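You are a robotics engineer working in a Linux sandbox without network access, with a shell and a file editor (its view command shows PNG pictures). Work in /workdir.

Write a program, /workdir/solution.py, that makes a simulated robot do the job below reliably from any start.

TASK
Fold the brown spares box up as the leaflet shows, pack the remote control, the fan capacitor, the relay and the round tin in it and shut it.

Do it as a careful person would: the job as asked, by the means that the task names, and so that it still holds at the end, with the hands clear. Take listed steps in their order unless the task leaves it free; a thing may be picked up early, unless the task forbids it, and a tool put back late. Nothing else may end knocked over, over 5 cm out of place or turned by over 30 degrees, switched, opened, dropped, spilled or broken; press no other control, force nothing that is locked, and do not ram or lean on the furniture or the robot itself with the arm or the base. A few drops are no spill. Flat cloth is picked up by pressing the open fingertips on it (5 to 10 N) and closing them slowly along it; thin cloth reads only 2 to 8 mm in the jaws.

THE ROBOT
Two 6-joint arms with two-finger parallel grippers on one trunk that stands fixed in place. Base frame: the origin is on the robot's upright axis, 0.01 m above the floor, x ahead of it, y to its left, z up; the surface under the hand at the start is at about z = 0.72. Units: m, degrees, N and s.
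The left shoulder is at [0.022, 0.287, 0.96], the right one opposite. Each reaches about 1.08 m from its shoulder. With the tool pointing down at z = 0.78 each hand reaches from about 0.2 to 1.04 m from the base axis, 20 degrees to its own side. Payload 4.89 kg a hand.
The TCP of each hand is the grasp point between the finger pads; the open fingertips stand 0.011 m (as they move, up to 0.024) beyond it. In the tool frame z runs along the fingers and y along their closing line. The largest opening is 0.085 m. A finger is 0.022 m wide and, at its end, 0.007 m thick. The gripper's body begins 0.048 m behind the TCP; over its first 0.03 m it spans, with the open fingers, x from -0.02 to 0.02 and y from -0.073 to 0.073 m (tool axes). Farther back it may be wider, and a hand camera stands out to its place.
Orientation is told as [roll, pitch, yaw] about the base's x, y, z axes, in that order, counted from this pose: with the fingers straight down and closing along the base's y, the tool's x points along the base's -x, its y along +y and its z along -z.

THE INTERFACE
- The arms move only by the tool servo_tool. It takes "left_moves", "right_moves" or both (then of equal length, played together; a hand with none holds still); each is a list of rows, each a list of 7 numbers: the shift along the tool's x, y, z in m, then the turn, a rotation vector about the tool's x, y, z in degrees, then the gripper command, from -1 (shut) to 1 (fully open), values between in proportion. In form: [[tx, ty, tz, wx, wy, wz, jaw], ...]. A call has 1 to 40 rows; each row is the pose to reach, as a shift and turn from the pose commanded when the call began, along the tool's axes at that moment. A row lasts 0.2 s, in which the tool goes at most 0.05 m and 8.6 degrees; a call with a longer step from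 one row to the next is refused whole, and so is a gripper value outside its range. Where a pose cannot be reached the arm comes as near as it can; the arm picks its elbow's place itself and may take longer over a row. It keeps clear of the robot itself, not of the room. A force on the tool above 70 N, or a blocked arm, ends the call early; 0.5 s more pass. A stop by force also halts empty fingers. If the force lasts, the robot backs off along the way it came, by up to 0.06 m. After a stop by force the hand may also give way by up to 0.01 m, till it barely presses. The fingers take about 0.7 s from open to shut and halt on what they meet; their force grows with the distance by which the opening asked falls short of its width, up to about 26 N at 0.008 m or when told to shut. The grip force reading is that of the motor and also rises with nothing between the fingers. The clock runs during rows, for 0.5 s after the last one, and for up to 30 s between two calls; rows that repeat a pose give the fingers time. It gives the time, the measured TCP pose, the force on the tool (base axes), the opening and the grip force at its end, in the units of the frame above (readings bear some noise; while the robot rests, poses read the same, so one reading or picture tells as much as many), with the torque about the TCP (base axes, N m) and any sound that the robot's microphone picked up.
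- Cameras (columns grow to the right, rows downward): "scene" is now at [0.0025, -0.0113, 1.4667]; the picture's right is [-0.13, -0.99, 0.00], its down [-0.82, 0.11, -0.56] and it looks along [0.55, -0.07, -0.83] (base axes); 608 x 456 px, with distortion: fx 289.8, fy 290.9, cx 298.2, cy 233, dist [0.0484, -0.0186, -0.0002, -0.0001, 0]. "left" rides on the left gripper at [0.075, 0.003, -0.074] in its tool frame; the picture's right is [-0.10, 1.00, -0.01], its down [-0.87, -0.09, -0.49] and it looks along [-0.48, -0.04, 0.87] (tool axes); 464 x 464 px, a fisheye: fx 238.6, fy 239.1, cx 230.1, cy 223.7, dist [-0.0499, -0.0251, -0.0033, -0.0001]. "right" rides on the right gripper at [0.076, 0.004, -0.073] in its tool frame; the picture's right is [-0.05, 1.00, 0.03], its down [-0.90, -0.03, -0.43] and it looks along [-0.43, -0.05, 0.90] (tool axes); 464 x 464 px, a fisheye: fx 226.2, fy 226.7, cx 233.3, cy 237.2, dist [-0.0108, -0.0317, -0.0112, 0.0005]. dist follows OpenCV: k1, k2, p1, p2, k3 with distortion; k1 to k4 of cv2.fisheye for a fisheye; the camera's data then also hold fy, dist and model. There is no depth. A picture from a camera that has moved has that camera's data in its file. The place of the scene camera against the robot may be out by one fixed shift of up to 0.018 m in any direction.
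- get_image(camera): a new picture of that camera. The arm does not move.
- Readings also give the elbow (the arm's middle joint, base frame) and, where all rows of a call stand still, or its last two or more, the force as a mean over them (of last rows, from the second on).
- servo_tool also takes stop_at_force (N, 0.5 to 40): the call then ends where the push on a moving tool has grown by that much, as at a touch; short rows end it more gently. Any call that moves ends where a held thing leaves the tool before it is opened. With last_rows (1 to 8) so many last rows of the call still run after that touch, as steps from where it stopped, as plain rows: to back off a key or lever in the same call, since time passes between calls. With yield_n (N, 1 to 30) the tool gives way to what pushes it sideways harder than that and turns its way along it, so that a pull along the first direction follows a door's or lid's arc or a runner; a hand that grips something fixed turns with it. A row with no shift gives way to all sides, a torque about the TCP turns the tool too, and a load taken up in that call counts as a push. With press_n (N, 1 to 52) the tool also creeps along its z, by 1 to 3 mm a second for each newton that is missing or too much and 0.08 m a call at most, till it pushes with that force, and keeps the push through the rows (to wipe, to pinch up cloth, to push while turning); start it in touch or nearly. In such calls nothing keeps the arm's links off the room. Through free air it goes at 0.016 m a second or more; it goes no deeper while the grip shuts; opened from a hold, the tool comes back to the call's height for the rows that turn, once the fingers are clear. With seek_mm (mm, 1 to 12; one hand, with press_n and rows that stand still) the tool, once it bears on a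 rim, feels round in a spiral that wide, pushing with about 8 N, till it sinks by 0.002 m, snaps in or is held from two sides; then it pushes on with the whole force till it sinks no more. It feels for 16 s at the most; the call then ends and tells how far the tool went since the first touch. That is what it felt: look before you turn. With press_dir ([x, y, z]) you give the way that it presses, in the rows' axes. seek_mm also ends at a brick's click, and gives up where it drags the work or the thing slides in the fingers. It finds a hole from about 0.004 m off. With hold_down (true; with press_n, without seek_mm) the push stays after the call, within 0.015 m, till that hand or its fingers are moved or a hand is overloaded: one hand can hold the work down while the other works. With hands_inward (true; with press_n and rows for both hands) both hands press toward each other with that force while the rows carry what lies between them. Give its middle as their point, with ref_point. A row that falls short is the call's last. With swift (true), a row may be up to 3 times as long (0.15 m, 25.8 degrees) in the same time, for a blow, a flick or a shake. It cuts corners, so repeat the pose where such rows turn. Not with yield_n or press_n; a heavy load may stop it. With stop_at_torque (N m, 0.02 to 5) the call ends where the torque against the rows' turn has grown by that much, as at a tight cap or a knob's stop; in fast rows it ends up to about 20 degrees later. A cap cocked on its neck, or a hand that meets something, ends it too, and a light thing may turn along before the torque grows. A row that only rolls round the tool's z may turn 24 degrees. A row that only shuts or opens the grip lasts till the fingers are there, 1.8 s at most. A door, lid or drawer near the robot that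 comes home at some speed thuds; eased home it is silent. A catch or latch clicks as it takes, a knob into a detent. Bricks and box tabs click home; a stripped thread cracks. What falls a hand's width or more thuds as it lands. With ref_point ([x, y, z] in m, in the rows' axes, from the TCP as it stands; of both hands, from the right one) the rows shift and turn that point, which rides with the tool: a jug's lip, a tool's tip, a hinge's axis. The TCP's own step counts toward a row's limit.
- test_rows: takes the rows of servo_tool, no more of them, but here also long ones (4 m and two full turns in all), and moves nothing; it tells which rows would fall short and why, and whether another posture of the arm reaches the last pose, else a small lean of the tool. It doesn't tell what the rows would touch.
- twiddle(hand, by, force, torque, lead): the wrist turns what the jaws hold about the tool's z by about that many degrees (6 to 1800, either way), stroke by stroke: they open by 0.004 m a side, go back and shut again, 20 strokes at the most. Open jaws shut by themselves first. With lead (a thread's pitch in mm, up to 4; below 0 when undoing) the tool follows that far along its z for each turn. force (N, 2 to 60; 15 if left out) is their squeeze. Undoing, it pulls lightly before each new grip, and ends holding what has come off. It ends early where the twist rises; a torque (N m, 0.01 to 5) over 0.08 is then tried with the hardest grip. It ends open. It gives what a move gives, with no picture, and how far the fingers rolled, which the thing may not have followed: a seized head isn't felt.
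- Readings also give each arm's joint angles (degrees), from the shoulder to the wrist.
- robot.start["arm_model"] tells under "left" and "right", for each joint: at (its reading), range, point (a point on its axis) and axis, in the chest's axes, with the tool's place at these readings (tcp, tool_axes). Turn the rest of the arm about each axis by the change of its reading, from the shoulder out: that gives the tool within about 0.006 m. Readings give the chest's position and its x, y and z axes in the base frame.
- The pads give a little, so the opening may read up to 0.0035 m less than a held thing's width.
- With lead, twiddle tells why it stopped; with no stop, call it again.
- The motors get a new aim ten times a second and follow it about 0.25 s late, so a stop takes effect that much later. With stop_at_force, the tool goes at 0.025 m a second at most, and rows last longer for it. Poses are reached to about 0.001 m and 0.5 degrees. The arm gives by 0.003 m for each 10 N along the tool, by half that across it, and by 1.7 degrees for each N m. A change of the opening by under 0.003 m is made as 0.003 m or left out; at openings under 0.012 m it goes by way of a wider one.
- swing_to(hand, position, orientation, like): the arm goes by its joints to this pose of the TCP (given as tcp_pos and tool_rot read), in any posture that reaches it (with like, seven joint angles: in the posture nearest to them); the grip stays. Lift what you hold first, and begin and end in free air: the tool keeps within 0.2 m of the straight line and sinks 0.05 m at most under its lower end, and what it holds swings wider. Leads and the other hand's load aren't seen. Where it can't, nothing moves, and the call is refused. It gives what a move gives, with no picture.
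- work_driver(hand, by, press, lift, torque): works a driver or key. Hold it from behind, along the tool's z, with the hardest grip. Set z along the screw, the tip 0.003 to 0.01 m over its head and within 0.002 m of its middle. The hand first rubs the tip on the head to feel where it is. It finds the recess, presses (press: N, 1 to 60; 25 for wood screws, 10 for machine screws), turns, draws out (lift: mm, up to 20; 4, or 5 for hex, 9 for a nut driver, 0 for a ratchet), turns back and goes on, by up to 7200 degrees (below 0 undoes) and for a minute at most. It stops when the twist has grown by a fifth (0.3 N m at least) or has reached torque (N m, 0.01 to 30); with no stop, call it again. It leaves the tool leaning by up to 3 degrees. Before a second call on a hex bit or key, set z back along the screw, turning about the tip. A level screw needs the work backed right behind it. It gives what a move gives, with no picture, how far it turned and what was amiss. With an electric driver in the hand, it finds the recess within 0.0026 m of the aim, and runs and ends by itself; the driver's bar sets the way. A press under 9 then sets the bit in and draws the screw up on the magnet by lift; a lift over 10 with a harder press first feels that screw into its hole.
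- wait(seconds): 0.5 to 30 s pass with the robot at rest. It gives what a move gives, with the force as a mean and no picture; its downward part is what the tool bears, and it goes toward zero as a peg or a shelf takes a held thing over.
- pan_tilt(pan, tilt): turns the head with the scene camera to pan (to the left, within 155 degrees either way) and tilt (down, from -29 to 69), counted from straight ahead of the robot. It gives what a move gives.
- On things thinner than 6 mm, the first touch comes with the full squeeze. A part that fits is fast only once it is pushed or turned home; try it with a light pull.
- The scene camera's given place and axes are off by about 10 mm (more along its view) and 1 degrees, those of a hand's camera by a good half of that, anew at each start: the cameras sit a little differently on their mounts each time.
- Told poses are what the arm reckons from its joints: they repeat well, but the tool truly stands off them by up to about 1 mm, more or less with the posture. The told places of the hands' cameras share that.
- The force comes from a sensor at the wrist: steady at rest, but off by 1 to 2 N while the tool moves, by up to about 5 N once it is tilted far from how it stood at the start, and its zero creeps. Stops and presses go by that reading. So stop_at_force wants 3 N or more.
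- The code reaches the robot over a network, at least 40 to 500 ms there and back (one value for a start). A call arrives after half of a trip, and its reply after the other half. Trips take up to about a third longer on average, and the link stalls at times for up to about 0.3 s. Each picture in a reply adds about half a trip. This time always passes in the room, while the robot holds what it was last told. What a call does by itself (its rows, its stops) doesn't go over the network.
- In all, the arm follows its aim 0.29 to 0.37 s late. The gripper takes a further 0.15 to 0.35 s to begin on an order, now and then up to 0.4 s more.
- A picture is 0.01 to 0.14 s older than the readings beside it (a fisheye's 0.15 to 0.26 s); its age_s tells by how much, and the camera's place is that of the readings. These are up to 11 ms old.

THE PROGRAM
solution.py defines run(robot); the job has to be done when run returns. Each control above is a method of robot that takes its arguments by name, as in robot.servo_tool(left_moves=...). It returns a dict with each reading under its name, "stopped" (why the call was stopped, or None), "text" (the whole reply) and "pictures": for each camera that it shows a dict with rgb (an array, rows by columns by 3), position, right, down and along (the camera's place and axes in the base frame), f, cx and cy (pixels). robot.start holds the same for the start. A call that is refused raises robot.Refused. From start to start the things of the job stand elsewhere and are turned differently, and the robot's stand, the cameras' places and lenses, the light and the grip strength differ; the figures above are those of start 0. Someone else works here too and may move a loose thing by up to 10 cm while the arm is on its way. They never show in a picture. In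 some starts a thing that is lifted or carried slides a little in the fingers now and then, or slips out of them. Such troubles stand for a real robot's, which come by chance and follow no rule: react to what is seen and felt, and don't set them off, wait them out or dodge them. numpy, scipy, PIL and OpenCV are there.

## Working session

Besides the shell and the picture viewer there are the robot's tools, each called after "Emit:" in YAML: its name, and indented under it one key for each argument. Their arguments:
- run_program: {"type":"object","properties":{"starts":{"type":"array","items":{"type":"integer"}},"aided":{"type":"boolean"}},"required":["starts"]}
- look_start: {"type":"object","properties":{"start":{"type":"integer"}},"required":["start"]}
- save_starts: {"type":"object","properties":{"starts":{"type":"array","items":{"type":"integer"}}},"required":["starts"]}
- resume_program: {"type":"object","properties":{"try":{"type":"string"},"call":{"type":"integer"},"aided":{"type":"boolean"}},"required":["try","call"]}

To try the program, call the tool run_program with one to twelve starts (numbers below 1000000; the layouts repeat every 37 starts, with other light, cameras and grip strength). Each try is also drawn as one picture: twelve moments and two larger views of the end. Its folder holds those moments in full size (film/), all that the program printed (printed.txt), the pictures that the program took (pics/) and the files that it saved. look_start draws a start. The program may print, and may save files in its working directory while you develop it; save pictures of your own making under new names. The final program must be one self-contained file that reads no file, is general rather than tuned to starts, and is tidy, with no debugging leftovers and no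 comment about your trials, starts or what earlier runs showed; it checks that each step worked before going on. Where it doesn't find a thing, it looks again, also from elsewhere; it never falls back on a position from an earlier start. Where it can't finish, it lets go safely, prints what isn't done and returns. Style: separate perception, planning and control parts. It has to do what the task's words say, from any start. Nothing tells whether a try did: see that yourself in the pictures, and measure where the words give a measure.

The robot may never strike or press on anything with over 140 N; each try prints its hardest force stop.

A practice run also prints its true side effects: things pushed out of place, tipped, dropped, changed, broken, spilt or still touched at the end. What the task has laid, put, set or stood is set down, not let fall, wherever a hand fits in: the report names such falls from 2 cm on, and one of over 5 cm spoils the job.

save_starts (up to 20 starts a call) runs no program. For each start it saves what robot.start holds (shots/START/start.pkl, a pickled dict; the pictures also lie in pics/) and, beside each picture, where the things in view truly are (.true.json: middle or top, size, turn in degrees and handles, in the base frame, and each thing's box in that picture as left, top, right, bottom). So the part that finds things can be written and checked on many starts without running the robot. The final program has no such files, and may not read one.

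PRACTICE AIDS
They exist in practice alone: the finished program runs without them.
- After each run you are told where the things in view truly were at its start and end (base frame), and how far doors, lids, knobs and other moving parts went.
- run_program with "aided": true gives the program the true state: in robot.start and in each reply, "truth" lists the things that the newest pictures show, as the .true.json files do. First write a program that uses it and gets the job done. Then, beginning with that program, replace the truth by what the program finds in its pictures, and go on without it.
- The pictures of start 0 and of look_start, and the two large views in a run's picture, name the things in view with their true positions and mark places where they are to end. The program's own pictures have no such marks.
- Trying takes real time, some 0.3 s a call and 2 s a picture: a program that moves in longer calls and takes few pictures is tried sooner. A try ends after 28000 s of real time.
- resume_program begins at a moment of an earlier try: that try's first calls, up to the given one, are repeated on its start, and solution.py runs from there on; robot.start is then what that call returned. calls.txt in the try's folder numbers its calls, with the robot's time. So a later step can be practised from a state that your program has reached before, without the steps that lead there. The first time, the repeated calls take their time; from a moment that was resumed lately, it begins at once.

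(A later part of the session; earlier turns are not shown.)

```bash
cd /workdir && ls && wc -l src/* && cat src/6_job.py
```

```text
L
LL
P
S
a.out
b.out
build.py
cam.py
dev.py
dry.py
e.py
ed.py
ev.py
it0.py
it1.py
it2.py
it3.py
it4.py
it5.py
it6.py
lf.py
lib0.py
lib1.py
maps.py
mk_scene.py
mock.out
mock.py
mock1.out
mont.py
ov.py
pics
runs
scenes.pkl
shots
show.py
solution.py
spy.py
src
src_061
src_062
st1.py
start0
sv.py
t1.py
t10.py
t11.py
t12.py
t13.py
t2.py
t20.py
t21.py
t22.py
t23.py
t24.py
t25.py
t26.py
t3.py
t4.py
t5.py
t6.py
t7.py
t8.py
t9.py
tr.py
v
x1.py
xa.py
xb.py
  365 src/0_model.py
  315 src/1_perception.py
   93 src/2_items.py
  322 src/3_strokes.py
  257 src/4_planner.py
  115 src/5_control.py
  423 src/6_job.py
 1890 total


# ======================================================================================
# The job
# ======================================================================================

ATTEMPTS, LOOKS, TOUCH = 4, 3, 4.0
SURVEY = {LEFT: (((-50, 110, 290), -60), ((-30, 50, 280), 60), ((-190, 200, 230), 0)),
          RIGHT: (((-20, -90, 280), 60), ((-40, -120, 270), -60), ((-110, -260, 240), 0))}


def require(condition, trouble):
    if not condition:
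        raise Failed(trouble)


class Worker:
    """The skills that the steps share: seeing the box, holding it, sliding it and making strokes."""

    def __init__(self, robot):
        self.hands = Hands(robot)
        self.box = self.planner = None
        self.holds, self.items, self.packed, self.doubted = {}, {}, [], np.zeros(3)

    def travel(self, hand, goal, may_park=True):
        """Takes a hand to a pose; the other one makes way unless it holds the box."""
        other, start = OTHER[hand], self.hands.measured(hand).jaws(self.hands.aim[hand].w)
        has_room = gap(Arm(hand, goal).body, self.hands.arm(other).body) > -ARM_GAP
        route = has_room and self.planner.route(hand, start, goal, self.box, self.hands.arm(other))
        if not route:
            if other in self.holds or not may_park:
                raise Blocked(f"the {hand} hand has no free way")
            self.travel(other, self.planner.parking(other, [start, goal]), False)
            return self.travel(hand, goal, False)
        self.hands.follow(hand, route)
        if np.linalg.norm(route[-1].p - goal.p) > 1:
            self.hands.play({hand: [goal]})

    def gets_to(self, hand, goal):
        """Takes a hand to a pose if it can get there, and tells so."""
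        with contextlib.suppress(Blocked):
            self.travel(hand, goal)
            return True
        return False

    def make_way(self, hand, *other_poses):
        """Parks a hand, unless it holds the box."""
        parking = self.planner.parking(hand, [self.hands.aim[OTHER[hand]], *other_poses])
        if hand not in self.holds and np.linalg.norm(self.hands.aim[hand].p - parking.p) > 30:
            self.gets_to(hand, parking)

    def perform(self, **strokes):
        """Makes the moves of one hand, or of both together."""
        rise = 0.0
        for moves in zip(*strokes.values()):
            paths = {hand: [self.box.frame(pose.shifted(z=rise)) for pose in move.poses]
                     for hand, move in zip(strokes, moves)}
            self.hands.play(paths, moves[0].speed)
            self.box = self.box.changed(**moves[0].folds)
            if moves[0].dwell:
                self.hands.wait(moves[0].dwell)
            if moves[0].gauges:
                rise = lowest(self.hands.measured(*strokes)) - self.box["z"] - CARD

    def stroke(self, hand, moves):
        self.travel(hand, self.box.frame(moves[0].poses[0]))
        self.perform(**{hand: moves})

    def view_from(self, hand, eye, target, roll=None):
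        """A picture from about an eye point, or None where the hand can't get there."""
        self.make_way(OTHER[hand])
        roll = self.hands.arm(hand).roll if roll is None else roll
        pose = self.planner.viewpoint(hand, eye, target, roll, self.box, self.hands.arm(OTHER[hand]))
        return self.hands.view(hand) if pose and self.gets_to(hand, pose) else None

    def sightings(self, hand, *unknown):
        """Looks at the box from one side after another; yields each time its place and the creases are seen."""
        loose = [name for name in PANELS if abs(self.box[name]) > 2 and not (self.box.locked and name in ROLLED)]
        expected = {name: self.box[name] for name in unknown}
        self.make_way(OTHER[hand])
        poses = self.planner.best_viewpoints(hand, self.hands.aim[hand], self.box, unknown, self.hands.arm(OTHER[hand]))
        for _ in itertools.islice((pose for pose in poses if self.gets_to(hand, pose)), LOOKS):
            found = locate(self.box.changed(**expected), self.hands.view(hand), loose, unknown)
            if found:
                self.box = found
                yield found

    def look(self, hand):
        expected = self.box
        require(any(self.sightings(hand)), "the box is not to be seen")
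        require(remoteness(self.box, expected) < 15, "the box isn't where it was expected")

    def let_go(self, *hands):
        for hand in hands:
            hold = self.holds.pop(hand, None)
            if hold:
                self.hands.ease(hand)
                if hold[0].poses[0].w:
                    self.hands.grip(hand, hold[0].poses[0].w)
                self.hands.play({hand: [self.hands.aim[hand].shifted(z=15)]})

    def take_hold(self, hand, hold):
        """Sets a hand on the box, without bearing down yet."""
        self.let_go(hand)
        self.stroke(hand, hold)
        self.holds[hand] = hold

    def slide(self, place):
        """Slides the box to a place: by a wall once one stands, till then with fingertips pressed on it."""
        for hand in (RIGHT, LEFT):
            hold = self.planner.carrying_hold(hand, grips(self.box) or LOW_HOLDS[hand], self.box, place)
            if hold:
                break
        require(hold, "the box can't be slid")
        self.let_go(*HANDS)
        self.make_way(OTHER[hand])
        self.take_hold(hand, hold)
        if grips(self.box):
            self.hands.play({hand: [passed.frame(hold[-1].poses[-1]) for passed in slide_path(self.box, place)]}, 50)
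        else:
            self.hands.press(hand, 14)
            self.hands.press(hand, 14, [self.hands.aim[hand].shifted(*place.frame.o - self.box.frame.o)])
        self.box = place

    def prepare(self, force, *ways):
        """Brings the box to where a way fits and holds it down there. Gives the working hand and the strokes.

        The first phase of a way names the working hand first and the holding one second.
        """
        for phase, *_ in ways:
            _, holder = phase
            phase[holder] = sorted(phase[holder], key=lambda hold: hold is not self.holds.get(holder))
        place, (pair, *later) = self.planner.stage(self.box, ways)
        (worker, moves), (holder, hold) = pair.items()
        if place is not self.box or self.holds.get(holder) is not hold:
            if place is not self.box:
                self.slide(place)
            self.let_go(worker)
            if self.holds.get(holder) is not hold:
                self.let_go(holder)
                self.make_way(worker, self.box.frame(hold[0].poses[0]))
                self.take_hold(holder, hold)
            self.hands.press(holder, force)
            self.look(worker)
        return worker, moves, *later

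    def prepare_free(self, phase):
        """Brings the box to where some strokes fit and leaves it free there. Gives the strokes."""
        place, (strokes,) = self.planner.stage(self.box, [[phase]])
        if place is not self.box:
            self.slide(place)
        self.let_go(*HANDS)
        self.look(next(iter(strokes)))
        return strokes.values()

    def withdraw(self, hand):
        """Lets go of whatever a hand holds or touches, and backs it off."""
        self.hands.aim_as_measured(hand)
        pose = self.hands.aim[hand]
        height = pose.tip[2] - self.box["z"]
        if hand == self.hands.carrier:
            self.hands.carrier = None
            self.hands.play({hand: [pose.shifted(z=-height)]}, 20, stop_at_force=TOUCH)
        elif hand in self.holds or min(height - 30, self.box.clearance(self.hands.arm(hand).balls)) > 30:
            return self.let_go(hand)
        self.hands.play({hand: [self.hands.aim[hand].backed(3)]})
        self.hands.loosen(hand)
        self.hands.play({hand: [within_reach(hand, self.hands.aim[hand].backed(60))]}, 40)

    def recover(self, trouble):
        """Frees both hands after some trouble, and notes a place of the box that blocked one."""
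        if isinstance(trouble, Blocked):
            self.planner.awkward.append(self.box)
        for hand in sorted(HANDS, key=self.holds.__contains__) if self.box else ():
            with contextlib.suppress(Failed, self.hands.robot.Refused):
                self.withdraw(hand)

    def stand_clear(self):
        for hand in HANDS if self.box else ():
            with contextlib.suppress(Failed, self.hands.robot.Refused):
                self.make_way(hand)


class Job(Worker):
    """The steps, in the leaflet's order. Each raises Failed unless it is seen or felt to have worked."""

    def steps(self):
        def both(label, step):
            return [(label.format(side), functools.partial(step, side)) for side in (RIGHT, LEFT)]

        return [("find the blank", self.survey),
                *both("fold up the {} side", self.fold_side),
                *both("fold in the {} front ear", self.fold_front_ear),
                ("fold up the front wall", self.fold_front_wall),
                ("roll the front wall over and lock it", self.lock_front_wall),
                *both("fold in the {} back ear", self.fold_back_ear),
                ("fold up the back wall", self.fold_back_wall),
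                *both("fold in the lid's {} wing", self.fold_wing),
                ("fold in the lid's flap", self.fold_flap),
                *((f"pack the {name}", functools.partial(self.pack, name)) for name in ITEMS),
                ("shut the box", self.shut)]

    def glance(self):
        """Finds blank and leaflet roughly, turning the head where they are not in sight."""
        views = [self.hands.view(camera) for camera in (LEFT, RIGHT, "scene")]
        matches = [find_blank(view, TABLE_GUESS) for view in views]
        for pan in (35, -35, 0):
            if max(score for score, _ in matches) < 0.45:
                self.hands.robot.pan_tilt(pan=pan, tilt=50)
                views.append(self.hands.view("scene"))
                matches.append(find_blank(views[-1], TABLE_GUESS))
        (score, box), view = max(zip(matches, views), key=lambda match: match[0][0] + 0.1 * match[1].fisheye)
        require(score > 0.4, "the blank is not to be seen")
        self.box, _ = fit(box, [view], dict(x=20, y=20, z=20, yaw=5))
        self.planner = Planner(self.box, find_leaflet(views, self.box), None)
        return views

    def survey(self):
        """Measures the blank from several sides, which also shows how the cameras truly sit."""
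        overviews = self.glance()
        views = [self.view_from(hand, *self.box.frame([eye, (0, -SIGN[hand] * 40, 0)]), roll)
                 for hand in HANDS for eye, roll in SURVEY[hand]]
        views = [view for view in views if view]
        mounts = [self.hands.mounts[hand] for hand in HANDS]
        box, shares = fit(search_box(self.box, *views), views, dict(x=20, y=20, z=20, yaw=5), mounts, (20, 10, 5, 3, 3))
        require(np.mean(np.greater(shares, 0.5)) > 0.6, "the pictures of the blank don't agree")
        fit(box, overviews[2:], {}, [self.hands.mounts["scene"]], (20, 10, 5, 3))
        views += overviews
        self.box, self.planner = box, Planner(box, find_leaflet(views, box), find_tray(views, box))

    def check_fold(self, hand, name, least):
        """Looks at a crease till it is seen folded, at about the angle expected or at one seen before."""
        angles = [self.box[name]]
        for box in self.sightings(hand, name):
            if box[name] >= least and min(abs(box[name] - angle) for angle in angles) < 7:
                return
            angles.append(box[name])
        self.box = self.box.changed(**{name: np.median(angles[-LOOKS:])})
        raise Failed("the fold isn't seen to have stayed")

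    def fold(self, name, least, force, *ways):
        hand, moves = self.prepare(force, *ways)
        self.stroke(hand, moves)
        self.check_fold(hand, name, least)

    def fold_side(self, side):
        self.fold(f"{side}_side", 78, 48, *([{hand: side_strokes(self.box, side, hand), holder: LOW_HOLDS[holder]}]
                                            for hand, holder in OTHER.items()))

    def fold_front_ear(self, side):
        name = f"{side}_front_ear"
        self.fold(name, 72, 30, [{RIGHT: ear_strokes(self.box, name), LEFT: BACK_HOLDS}])

    def fold_front_wall(self):
        if self.box["front_wall"] < 14:
            self.stroke(RIGHT, *self.prepare_free({RIGHT: tipping_strokes(self.box)}))
            self.check_fold(RIGHT, "front_wall", 14)
        self.fold("front_wall", 42, 30, [{RIGHT: front_wall_strokes(), LEFT: BACK_HOLDS}])

    def lock_front_wall(self):
        def way(lean, yaw):
            tabs = tab_stroke(yaw, lean)
            return [{RIGHT: [roll + tabs[:2] for roll in roll_strokes(yaw)], LEFT: BACK_HOLDS},
                    {LEFT: top_holds(yaw), RIGHT: [tabs]}]

        _, roll, lock = self.prepare(30, *(way(lean, yaw) for lean in (0, 15, -15, 30, -30) for yaw in (180, 0)))
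        self.hands.clicks, tabs = 0, lock[RIGHT]
        self.stroke(RIGHT, roll)
        self.holds[RIGHT] = wall_grip(tabs[0].poses[0].R)
        for _ in range(ATTEMPTS):
            if self.hands.measured(RIGHT).w > 11:
                self.hands.loosen(RIGHT)
                self.perform(right=tabs[:2])
        self.take_hold(LEFT, lock[LEFT])
        self.hands.press(LEFT, 38)
        for _ in range(ATTEMPTS):
            self.perform(right=tabs[2:])
            if self.hands.clicks >= 2:
                break
        self.let_go(LEFT, RIGHT)
        if not self.hands.clicks:
            self.box = self.box.changed(front_wall=52, wall_top=50, inner_wall=62)
        self.check_fold(RIGHT, "front_wall", 84)
        self.box = self.box.changed(**ROLLED, locked=True)

    def fold_back_ear(self, side):
        name = f"{side}_back_ear"
        self.fold(name, 80, 25, [{LEFT: ear_strokes(self.box, name), RIGHT: WALL_GRIPS}])

    def fold_back_wall(self):
        _, moves = self.prepare(25, [{LEFT: back_wall_strokes(self.box), RIGHT: WALL_GRIPS}])
        self.travel(LEFT, self.box.frame(moves[0].poses[0].shifted(z=10)))
        self.hands.ease(RIGHT)
        level = self.hands.aim[RIGHT]
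        edge = self.box.frame((0, WALL_FRONT, 0))
        tipping = [Frame.about(edge, self.box.frame.R[:, 0], angle)(level) for angle in range(0, 9, 2)]
        self.hands.play({RIGHT: tipping})
        self.perform(left=moves[:2])
        self.hands.play({RIGHT: tipping[::-1]})
        self.hands.press(RIGHT, 25)
        self.perform(left=moves[2:])
        self.check_fold(LEFT, "back_wall", 30)

    def fold_wing(self, side):
        name = f"{side}_wing"
        if self.box[name] < 45:
            self.fold(name, 45, 25, [{LEFT: wing_strokes(self.box, side), RIGHT: WALL_GRIPS}])
        self.fold(name, 88, 25, [{LEFT: wing_squeezes(self.box, side), RIGHT: WALL_GRIPS}])

    def fold_flap(self):
        self.fold("flap", 50, 25, [{LEFT: flap_strokes(self.box), RIGHT: WALL_GRIPS}])

    def search_items(self):
        """Finds the items still to be packed in pictures from all round the tray, and if need be round the box."""
        require(self.planner.tray, "the tray is not to be seen")
        for middle in (self.planner.tray.frame.o, self.box.frame.o):
            floor = np.array([*middle[:2], self.box["z"] + TRAY_FLOOR])
            eyes = [floor + (110 * cos(way), 110 * sin(way), 230) for way in (90, 0, -90, 180)]
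            views = [view for view in (self.view_from(RIGHT, eye, floor) for eye in eyes) if view]
            found = find_items(views, floor) if views else {}
            self.items = {name: found[name] for name in ITEMS if name in found and name not in self.packed}
            if self.items:
                return
        raise Failed("no item is to be seen")

    def next_grasps(self):
        """The first item that has room for the fingers, and its roomiest grasps."""
        options = {name: list(grasps(name, self.items, self.box)) for name in self.items}
        rooms = {name: max(room for room, _, _ in options[name]) for name in options}
        name = max(rooms, key=lambda name: min(rooms[name], 3))
        return name, [option for option in options[name] if option[0] > rooms[name] - 1]

    def close_look(self, hand, name, pick):
        """An item as it lies just before it is taken. One that was found twice at the same place needn't show again."""
        item, poses = self.items[name], [pick.backed(height).jaws(MAX_OPENING) for height in (30, SAFE_HEIGHT)]
        self.travel(hand, max(poses, key=lambda pose: self.box.clearance(Arm(hand, pose).balls) > 5))
        confirmed = confirm_item(self.hands.view(hand), name, item)
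        if not confirmed and np.linalg.norm(item.frame.o - self.doubted) > 5:
            self.doubted = item.frame.o
            raise Failed(f"the {name} isn't where it was")
        return confirmed or item

    def pick_up(self, hand, name, pick):
        """Takes an item. Gives the pose in which it was taken."""
        pick = self.close_look(hand, name, pick).frame(self.items[name].frame.inverse()(pick))
        self.hands.play({hand: [pick.shifted(z=self.hands.aim[hand].p[2] - pick.p[2])]}, still=2)
        self.hands.play({hand: [pick]}, stop_at_force=1.5 * TOUCH)
        require(self.hands.measured(hand).p[2] < pick.p[2] + 4, "a finger met something")
        self.hands.grip(hand, 0)
        require(5 < pick.w - self.hands.measured(hand).w < 26, "the fingers didn't close on it")
        return pick

    def set_down(self, hand, pose):
        """Lowers a carried item until it touches. Lets go of it if that is near a pose, and tells so."""
        self.travel(hand, pose.backed(SAFE_HEIGHT - 10).jaws(0))
        self.hands.play({hand: [pose.backed(-4).jaws(0)]}, 20, stop_at_force=TOUCH)
        landed = self.hands.measured(hand).p[2] < pose.p[2] + 12
        if landed:
            self.hands.carrier = None
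            self.hands.loosen(hand)
        self.hands.play({hand: [self.hands.aim[hand].backed(30)]})
        return landed

    def pack_one(self):
        if not self.items:
            self.let_go(*HANDS)
            self.look(RIGHT)
            self.search_items()
        name, options = self.next_grasps()
        place, hand, pick, put = self.planner.transfer(self.box, options)
        if place is not self.box:
            self.slide(place)
            self.let_go(*HANDS)
            self.look(hand)
        self.make_way(OTHER[hand], pick, self.box.frame(put))
        pick = self.pick_up(hand, name, pick)
        self.hands.carrier = hand
        if not self.set_down(hand, self.box.frame(put)):
            self.set_down(hand, pick)
            raise Failed("something is in the way in the box")
        self.look(hand)
        self.packed.append(name)
        del self.items[name]

    def pack(self, name):
        try:
            while name not in self.packed:
                self.pack_one()
        except Failed:
            self.items = {}
            raise

    def shut(self):
        lid, tuck = self.prepare_free({LEFT: lid_strokes(self.box), RIGHT: tuck_strokes(self.box)})
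        self.stroke(RIGHT, tuck[:1])
        self.stroke(LEFT, lid[:3])
        self.perform(right=tuck[1:3])
        self.perform(left=lid[3:4], right=tuck[3:4])
        self.perform(right=tuck[4:])
        self.perform(left=lid[4:])
        self.check_fold(RIGHT, "lid", 86)


def attempt(job, label, step):
    """Tries a step until it has worked. Tells whether it has."""
    for _ in range(ATTEMPTS):
        try:
            step()
            job.planner.awkward.clear()
            return True
        except (Failed, job.hands.robot.Refused) as trouble:
            print(f"{label}: {trouble}")
            job.recover(trouble)
    return False


def run(robot):
    job = Job(robot)
    left_to_do = job.steps()
    while left_to_do and attempt(job, *left_to_do[0]):
        del left_to_do[0]
    job.stand_clear()
    print("Not done: " + "; ".join(label for label, _ in left_to_do) if left_to_do else "The box is packed and shut.")
```

```bash
cd /workdir && cat src/0_model.py src/2_items.py
```

```text
"""Folds a mailer box from its flat blank, packs four items into it and shuts it.

Lengths are in millimetres, angles in degrees, forces in newtons. The box frame has its origin on
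the table under the middle of the base panel, y toward the lid and z up.
"""
import contextlib
import functools
import itertools
import re
from typing import NamedTuple

import cv2
import numpy as np
from scipy.optimize import least_squares, minimize
from scipy.spatial.distance import cdist
from scipy.spatial.transform import Rotation

LEFT, RIGHT = HANDS = ("left", "right")
OTHER = {LEFT: RIGHT, RIGHT: LEFT}
SIGN = {LEFT: -1, RIGHT: 1}
X, Y, Z = np.eye(3)


class Failed(Exception):
    """A move or a step did not go as planned."""


class Blocked(Failed):
    """An arm can't get to where it should."""


# ======================================================================================
# Models: frames, the robot and the box
# ======================================================================================

def turn(axis, degrees):
    """The rotation matrix about a unit axis."""
    return cv2.Rodrigues(np.asarray(axis, float) * np.radians(degrees))[0]


def turn_between(R, other):
    """The rotation vector, in the axes of R, that takes R to the other axes."""
    return Rotation.from_matrix(R.T @ other).as_rotvec(degrees=True)


def swing(direction, other):
    """The shortest rotation vector that takes a direction to the other."""
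    return unit(np.cross(direction, other)) * np.degrees(np.arccos(np.clip(direction @ other, -1, 1)))


def sin(degrees):
    return np.sin(np.radians(degrees))


def cos(degrees):
    return np.cos(np.radians(degrees))


def unit(vectors):
    return vectors / (np.linalg.norm(vectors, axis=-1, keepdims=True) + 1e-12)


def steps(start, end, size):
    """Evenly spaced values after start, up to and including end."""
    return np.linspace(start, end, int(np.ceil(abs(end - start) / size)) + 1)[1:]


class Pose(NamedTuple):
    """A hand: the place of its TCP, its axes and its opening."""
    p: np.ndarray
    R: np.ndarray
    w: float

    def shifted(self, x=0.0, y=0.0, z=0.0):
        return self._replace(p=self.p + (x, y, z))

    def backed(self, distance):
        return self._replace(p=self.p - self.R[:, 2] * distance)

    def jaws(self, opening):
        return self._replace(w=opening)

    @property
    def tip(self):
        return self.p + self.R[:, 2] * finger_length(self.w)


class Frame(NamedTuple):
    """A rigid transform."""
    o: np.ndarray
    R: np.ndarray

    @staticmethod
    def about(point, axis, degrees):
        R = turn(axis, degrees)
        return Frame(point - R @ point, R)

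    def __call__(self, thing):
        if isinstance(thing, Pose):
            return Pose(self.o + self.R @ thing.p, self.R @ thing.R, thing.w)
        if isinstance(thing, Frame):
            return Frame(self.o + self.R @ thing.o, self.R @ thing.R)
        return self.o + np.asarray(thing, float) @ self.R.T

    def inverse(self):
        return Frame(-self.R.T @ self.o, self.R.T)


class Block(NamedTuple):
    """A cuboid about the origin of a frame."""
    frame: Frame
    size: np.ndarray

    def grown(self, margin):
        return self._replace(size=self.size + 2 * np.asarray(margin))

    def clearance(self, balls):
        beyond = abs(self.frame.inverse()(balls[:, :3])) - self.size / 2
        return (np.linalg.norm(np.maximum(beyond, 0), axis=1) + np.minimum(beyond.max(1), 0) - balls[:, 3]).min()


DOWN = np.diag([-1.0, 1.0, -1.0])
SHOULDER = {LEFT: np.array([60.0, 420.0, 960.0]), RIGHT: np.array([60.0, -420.0, 960.0])}
UPPER_ARM, FOREARM, WRIST_OFFSET, WRIST_LINK, TOOL_LENGTH = 425.0, 392.0, 134.0, 100.0, 242.0
FINGER_HALF_WIDTH, FINGER_THICKNESS = 11.0, 7.0
CAMERA_PLACE = np.array([75.0, 0.0, -74.0])
CAMERA_AXIS, CLEAR_SIGHT = unit(np.array([[-0.46, 0.0, 0.89], [-0.3, 0.0, 0.95]]))
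MAX_OPENING = 85.0


def axes(yaw=0.0, lean=0.0, toward=0.0):
    """Tool axes: pointing down, yawed, then the wrist leaned toward a compass direction."""
    return turn((-sin(toward), cos(toward), 0), lean) @ turn(Z, yaw) @ DOWN


def finger_length(opening):
    """How far the fingertips stand beyond the TCP."""
    return np.sqrt(57.5 ** 2 - (opening / 2 - 5.5) ** 2) - 33.0


def tip_at(point, R, opening=0.0, spot=(0.0, 0.0)):
    """The pose that puts a spot of the fingertips (tool x, y from their middle) on a point."""
    return Pose(np.asarray(point, float) - R @ (*spot, finger_length(opening)), R, opening)


def ball_row(start, end, radius, count):
    along = np.arange(count)[:, None] / (count - 1)
    return np.hstack([start + along * np.subtract(end, start), np.full((count, 1), radius)])


def hidden(eye, rays, balls):
    """Which rays from an eye pass through or close by balls, other than those round the eye itself."""
    centres, radii = balls[:, :3] - eye, balls[:, 3] + 7
    distances = np.linalg.norm(centres, axis=1)
    apart = distances > radii + 18
    return (rays @ unit(centres[apart]).T > np.sqrt(1 - (radii / distances)[apart] ** 2)).any(1)


def gap(balls, others):
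    return (cdist(balls[:, :3], others[:, :3]) - balls[:, 3:] - others[:, 3]).min()


@functools.lru_cache(maxsize=None)
def hand_balls(opening):
    """Balls (x, y, z, radius; tool frame) along the pads' edges, and round the rest of the hand."""
    tip, y, shut = finger_length(opening), opening / 2, 1 - opening / MAX_OPENING
    pads, links = [], []
    for x in (-1, 1):
        pads += [ball_row((x * 10.5, y + d, tip - 0.5), (x * 10.5, y + d, tip - 37), 0.5, 12) for d in (0.5, 6)]
        links.append(ball_row((x * 13.5, y + 7.7, tip - 44.5), (x * 13.5, 13.2, -77.5), 6, 6))
        links.append(ball_row((x * 7, y + 25.7, tip - 51), (x * 7, 62 - 7 * shut, 24 * shut - 87), 6.5, 5))
    pads, links = (np.vstack(part + [balls * (1, -1, 1, 1) for balls in part]) for part in (pads, links))
    palm, body = ball_row((0, -20, -68), (0, 20, -68), 20, 3), ball_row((0, 0, -100), (0, 0, -270), 40, 7)
    camera = [(81, -8, -84, 24), (81, 8, -84, 24), (55, 0, -105, 18)]
    connector = ball_row((-42, 0, -122), (-42, 0, -158), 14, 3)
    return pads, np.vstack([links, palm, body, camera, connector])


def placed(balls, pose):
    return np.hstack([balls[:, :3] @ pose.R.T + pose.p, balls[:, 3:]])


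class Arm:
    """An arm's posture for a tool pose in the base frame."""

    def __init__(self, hand, pose):
        side, shoulder, along = -SIGN[hand], SHOULDER[hand], pose.R[:, 2]
        wrist = pose.p - TOOL_LENGTH * along
        self.outward = unit((wrist - shoulder) * (1, 1, 0))
        radius = (wrist - shoulder) @ self.outward
        ahead = turn(Z, side * np.degrees(np.arcsin(min(1, WRIST_OFFSET / radius)))) @ self.outward
        inward = side * np.array([ahead[1], -ahead[0], 0])
        link = unit(side * np.cross(inward, along))
        second = wrist - WRIST_LINK * link
        first = second - WRIST_OFFSET * inward
        span = np.linalg.norm(first - shoulder)
        bend = np.clip((UPPER_ARM ** 2 + span ** 2 - FOREARM ** 2) / (2 * UPPER_ARM * span), -1, 1)
        rise = np.arctan2((first - shoulder)[2], (first - shoulder) @ ahead) + np.arccos(bend)
        elbow = shoulder + UPPER_ARM * (np.cos(rise) * ahead + np.sin(rise) * Z)
        self.roll = side * np.degrees(np.arctan2(-link @ pose.R[:, 1], -link @ pose.R[:, 0]))
        self.far_slack = UPPER_ARM + FOREARM - span
        self.near_slack = min(span - 200, radius - 275)
        self.pads, hand_rest = (placed(balls, pose) for balls in hand_balls(round(pose.w)))
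        self.body = np.vstack([
            hand_rest, ball_row(second - 25 * link, wrist, 42, 4), ball_row(first - 20 * inward, second, 42, 5),
            ball_row(first + 7 * inward, elbow + 7 * inward, 42, 10), ball_row(elbow, elbow + 150 * inward, 62, 3),
            ball_row(elbow + 138 * inward, shoulder + 138 * inward, 86, 8)])
        self.hand, self.balls = np.vstack([self.pads, hand_rest]), np.vstack([self.pads, self.body])


class Panel(NamedTuple):
    """A panel of the flat blank; a positive angle about its crease folds it inward."""
    parent: str
    crease: tuple
    axis: tuple
    outline: np.ndarray


def outline(corners, x=1, y=1):
    """An outline, mirrored as asked and still counter-clockwise."""
    return np.array(corners, float)[::x * y] * (x, y)


def strip(half_width, start, end):
    return outline([(-half_width, start), (half_width, start), (half_width, end), (-half_width, end)])


CARD = 3.0
HALF_WIDTH, HALF_DEPTH, WALL = 96.5, 71.5, 53.1
SIDE_END, FRONT_END, LID_START, LID_END, WING_START, INNER_START = 68.1, 182.5, 124.6, 257.9, 92.0, 131.3
TAB_MIDDLE, TAB_HALF_WIDTH = 53.0, 22.0
SIDE = [(HALF_WIDTH, -SIDE_END), (149.7, -SIDE_END), (149.7, SIDE_END), (HALF_WIDTH, SIDE_END)]
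EAR = [(98.9, SIDE_END), (148.7, SIDE_END), (148.7, 108), (138.7, 127), (98.9, 127)]
WING = [(WING_START, 130), (110, 134), (120, 143), (130, 160), (136.5, 182), (136.5, 232), (WING_START, 251)]
FLAP = [(-86.5, LID_END), (86.5, LID_END), (74.5, 302), (-74.5, 302)]
PANELS = {
    "base": Panel("", (0, 0), (0, 0), strip(HALF_WIDTH, -HALF_DEPTH, HALF_DEPTH)),
    "left_side": Panel("base", (-HALF_WIDTH, 0), (0, 1), outline(SIDE, -1)),
    "right_side": Panel("base", (HALF_WIDTH, 0), (0, -1), outline(SIDE)),
    "left_front_ear": Panel("left_side", (0, -SIDE_END), (-1, 0), outline(EAR, -1, -1)),
    "right_front_ear": Panel("right_side", (0, -SIDE_END), (-1, 0), outline(EAR, 1, -1)),
    "front_wall": Panel("base", (0, -HALF_DEPTH), (-1, 0), strip(98, -LID_START, -HALF_DEPTH)),
    "wall_top": Panel("front_wall", (0, -LID_START), (-1, 0), strip(94, -INNER_START, -LID_START)),
    "inner_wall": Panel("wall_top", (0, -INNER_START), (-1, 0), strip(94, -FRONT_END, -INNER_START)),
    "left_back_ear": Panel("left_side", (0, SIDE_END), (1, 0), outline(EAR, -1)),
    "right_back_ear": Panel("right_side", (0, SIDE_END), (1, 0), outline(EAR)),
    "back_wall": Panel("base", (0, HALF_DEPTH), (1, 0), strip(98, HALF_DEPTH, LID_START)),
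    "lid": Panel("back_wall", (0, LID_START), (1, 0), strip(WING_START, LID_START, LID_END)),
    "left_wing": Panel("lid", (-WING_START, 0), (0, 1), outline(WING, -1)),
    "right_wing": Panel("lid", (WING_START, 0), (0, -1), outline(WING)),
    "flap": Panel("lid", (0, LID_END), (1, 0), outline(FLAP)),
}


def edge_lines(corners):
    """The lines (a, b, c) of an outline's edges, a x + b y + c > 0 outside, repeated to one count."""
    normals = unit((np.roll(corners, -1, 0) - corners)[:, ::-1] * (1, -1))
    return np.resize(np.c_[normals, -(normals * corners).sum(1)], (len(WING), 3))


def edge_samples():
    """Points along all edges of the flat blank: their panels' numbers, their places and outward directions."""
    rows = []
    for number, (name, panel) in enumerate(PANELS.items()):
        for start, end, line in zip(panel.outline, np.roll(panel.outline, -1, 0), EDGE_LINES[name]):
            count = int(np.linalg.norm(end - start) / 7)
            rows += [(number, *(start + (end - start) * (i + 0.5) / count), CARD / 2, *line[:2], 0)
                     for i in range(count)]
    rows = np.array(rows)
    rows = rows[(rows[:, 2] > 1 - FRONT_END) | (abs(abs(rows[:, 1]) - TAB_MIDDLE) > TAB_HALF_WIDTH)]
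    return rows[:, 0].astype(int), rows[:, 1:4], rows[:, 4:]


EDGE_LINES = {name: edge_lines(panel.outline) for name, panel in PANELS.items()}
EDGE_PANELS, EDGE_POINTS, EDGE_OUTWARD = edge_samples()


def edges_beyond(crease):
    """The numbers of the edge points that turn with a crease."""
    def turns(name):
        return bool(name) and (name == crease or turns(PANELS[name].parent))

    return np.flatnonzero(np.array([turns(name) for name in PANELS])[EDGE_PANELS])


class Box:
    """The box: its place (x, y, z, yaw) in the base frame, the angle of each crease, and whether its tabs are locked."""

    def __init__(self, **state):
        self.state = {**dict.fromkeys(PANELS, 0.0), **state}

    def __getitem__(self, name):
        return self.state[name]

    def changed(self, **state):
        return Box(**{**self.state, **state})

    @property
    def locked(self):
        return self.state.get("locked", False)

    def frame(self):
        return Frame(np.array([self["x"], self["y"], self["z"]]), turn(Z, self["yaw"]))

    def panel(self, name):
        """The transform from the flat blank to a folded panel, in the box frame."""
        parent, crease, axis, _ = PANELS[name]
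        fold = Frame.about(np.array([*crease, CARD / 2]), (*axis, 0), self[name])
        return self.panel(parent)(fold) if parent else fold

    def panel_frames(self):
        """The origins and axes of all panels in the base frame."""
        frames = [self.frame(self.panel(name)) for name in PANELS]
        return np.array([frame.o for frame in frames]), np.array([frame.R for frame in frames])

    def rim(self, offsets=0.0, edges=slice(None)):
        """Edge points in the base frame, offset along the axes of their panels."""
        origins, rotations = (part[EDGE_PANELS[edges]] for part in self.panel_frames)
        return origins + np.einsum("nij,nj->ni", rotations, EDGE_POINTS[edges] + offsets)

    def planes(self):
        """Normals and offsets of the planes round each panel: its edges, then its two faces."""
        origins, rotations = self.panel_frames
        faces = [(0, 0, 1, -CARD), (0, 0, -1, 0)]
        flat = np.array([np.vstack([np.insert(lines, 2, 0, 1), faces]) for lines in EDGE_LINES.values()])
        normals = flat[..., :3] @ rotations.transpose(0, 2, 1)
        return normals, flat[..., 3] - (normals * origins[:, None]).sum(-1)

    def clearance(self, balls):
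        """The least distance from some balls to the card."""
        normals, offsets = self.planes
        outside = np.maximum(normals @ balls[:, :3].T + offsets[..., None], 0)
        return (np.hypot(outside[:, :-2].max(1), outside[:, -2:].max(1)) - balls[:, 3]).min()

    def depth(self, origin, rays):
        """How far each ray goes until it meets the card."""
        normals, offsets = self.planes
        slopes = normals @ rays.T + 1e-9
        crossings = -(normals @ origin + offsets)[..., None] / slopes
        enter = np.where(slopes < 0, crossings, 0).max(1)
        leave = np.where(slopes > 0, crossings, np.inf).min(1)
        return np.where(enter < leave, enter, np.inf).min(0)


class Kind(NamedTuple):
    """What an item is like, and its place in the box.

    Pins may stand off its usual size along y; its colour weighs red, green and blue against the table's.
    """
    size: tuple
    pins: float
    colour: tuple
    slot: tuple
    round: bool = False


ITEMS = {
    "remote control": Kind((38.5, 117, 18), 0, (3, 0, 1), (0, 36)),
    "fan capacitor": Kind((47.5, 35, 20), 8, (-2, -2, 0), (-55, -23)),
    "relay": Kind((34, 29, 21), 8, (3, 0, -3), (2, -23)),
    "round tin": Kind((40, 40, 19), 0, (-3, 6, -3), (56, -23), True),
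}


CELL, SEARCH_REACH, LABEL_SHARE = 1.5, 210.0, 0.9
GOOD_MATCH, GOOD_EDGES = 0.95, 0.45


def top_outline(kind, yaw, scale):
    """Points round an item's top, and round the label of a round one, and the normals there; as complex numbers."""
    if kind.round:
        normals = np.exp(2j * np.pi * np.arange(80) / 80)
        points = normals * kind.size[0] / 2 * np.tile([1, LABEL_SHARE], 40)
    else:
        normals = np.repeat([1, 1j, -1, -1j], 20)
        square = normals * (1 + 1j * np.tile(np.linspace(-0.92, 0.92, 20), 4)) / 2
        points = square.real * kind.size[0] + 1j * square.imag * kind.size[1]
    spin = np.exp(1j * np.radians(yaw))
    return points * spin * scale, normals * spin


class Plan:
    """Pictures laid onto the level of an item's top round a point: their colours against the usual, and their edges."""

    def __init__(self, views, kind, middle, reach):
        self.kind, self.points = kind, middle + grid((-reach, reach), (-reach, reach), 0, CELL)
        colours, edges, count = [], 0.0, 0
        for view in views:
            shades, seen = view.values(view.tones, self.points)
            slopes = np.gradient(shades, CELL, axis=1) + 1j * np.gradient(shades, CELL, axis=0)
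            edges = edges + seen * (slopes ** 2).sum(2) / ((abs(slopes) ** 2).sum(2) + 0.075 ** 2)
            colours.append(np.where(seen[..., None], shades - np.median(shades[seen], 0), np.inf))
            count = count + seen
        edges = edges / np.maximum(count, len(views) * 0.7)
        self.edges = np.float32(np.dstack([edges.real, edges.imag]))
        darker = np.maximum(count - 1, 0)[None, ..., None] // 2
        self.colours = np.nan_to_num(np.take_along_axis(np.sort(colours, 0), darker, 0)[0], posinf=0)

    def likeness(self):
        """How well the colour round each point suits the item, and how much print there is."""
        def mean(image):
            return cv2.blur(image, (17, 17))

        tint = cv2.morphologyEx(np.tanh(self.colours @ self.kind.colour), cv2.MORPH_CLOSE, np.ones((7, 7)))
        unaligned = mean(np.linalg.norm(self.edges, axis=2)) - np.linalg.norm(mean(self.edges), axis=2)
        return 0.4 * mean(tint) + 0.6 * unaligned

    def edge_fits(self, yaw, scale):
        """How well the item's outline follows the edges round each point, up to 1."""
        points, normals = top_outline(self.kind, yaw, scale)
        kernel = np.zeros((91, 91), complex)
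        np.add.at(kernel, tuple(np.int32(np.round([points.imag / CELL, points.real / CELL])) + 45), normals ** 2)
        parts = kernel.real / len(points), kernel.imag / len(points)
        return sum(cv2.filter2D(self.edges[..., i], -1, part) for i, part in enumerate(parts))

    def misfit(self, values):
        x, y, yaw, scale = values
        points, normals = top_outline(self.kind, yaw, scale)
        pixels = (np.c_[points.real + x, points.imag + y] - self.points[0, 0, :2]) / CELL
        return (scale - 1) ** 2 - (sample(self.edges, pixels[None])[0] @ (1, -1j) * normals ** 2).real.mean()

    def match(self, bonus, yaws):
        """The score and the block of the item's best match with the edges, given a bonus for each point."""
        matches = []
        for yaw, scale in itertools.product([0] if self.kind.round else yaws, (0.92, 0.98, 1.04)):
            _, score, _, cell = cv2.minMaxLoc(self.edge_fits(yaw, scale) + bonus)
            matches.append((score, *self.points[cell[::-1]], yaw, scale))
        score, x, y, top, yaw, scale = max(matches)
        simplex = (x, y, yaw, scale) + np.diag([1, 1, 2, 0.03], -1)[:, :4]
        x, y, yaw, scale = minimize(self.misfit, simplex[0], method="Nelder-Mead",
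                                    options={"initial_simplex": simplex, "xatol": 0.02}).x
        size = np.multiply(self.kind.size, scale)
        return score, Block(Frame(np.array([x, y, top - size[2] / 2]), turn(Z, 0 if self.kind.round else yaw)), size)


def find_items(views, floor):
    """The blocks of the items that lie round a point of a level floor."""
    plans = {name: Plan(views, kind, floor + Z * kind.size, SEARCH_REACH) for name, kind in ITEMS.items()}
    items, taken = {}, False
    while plans:
        matches = {name: plan.match(plan.likeness() - 9 * taken, range(0, 180, 3)) for name, plan in plans.items()}
        name, (score, item) = max(matches.items(), key=lambda match: match[1][0])
        if score < GOOD_MATCH:
            break
        items[name] = item
        taken |= (abs(item.frame.inverse()(plans.pop(name).points)) < item.size / 2 + 10).all(2)
    return items


def confirm_item(view, name, item):
    """An item as a close picture shows it, or None where it doesn't lie as it did."""
    plan = Plan([view], ITEMS[name], item.frame(Z * item.size / 2), 80)
    near = np.linalg.norm((plan.points - item.frame.o)[..., :2], axis=2) < 7
    score, found = plan.match(near - 1.0, turn_between(np.eye(3), item.frame.R)[2] + np.arange(-6, 7, 3))
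    return found if score > GOOD_EDGES else None
```

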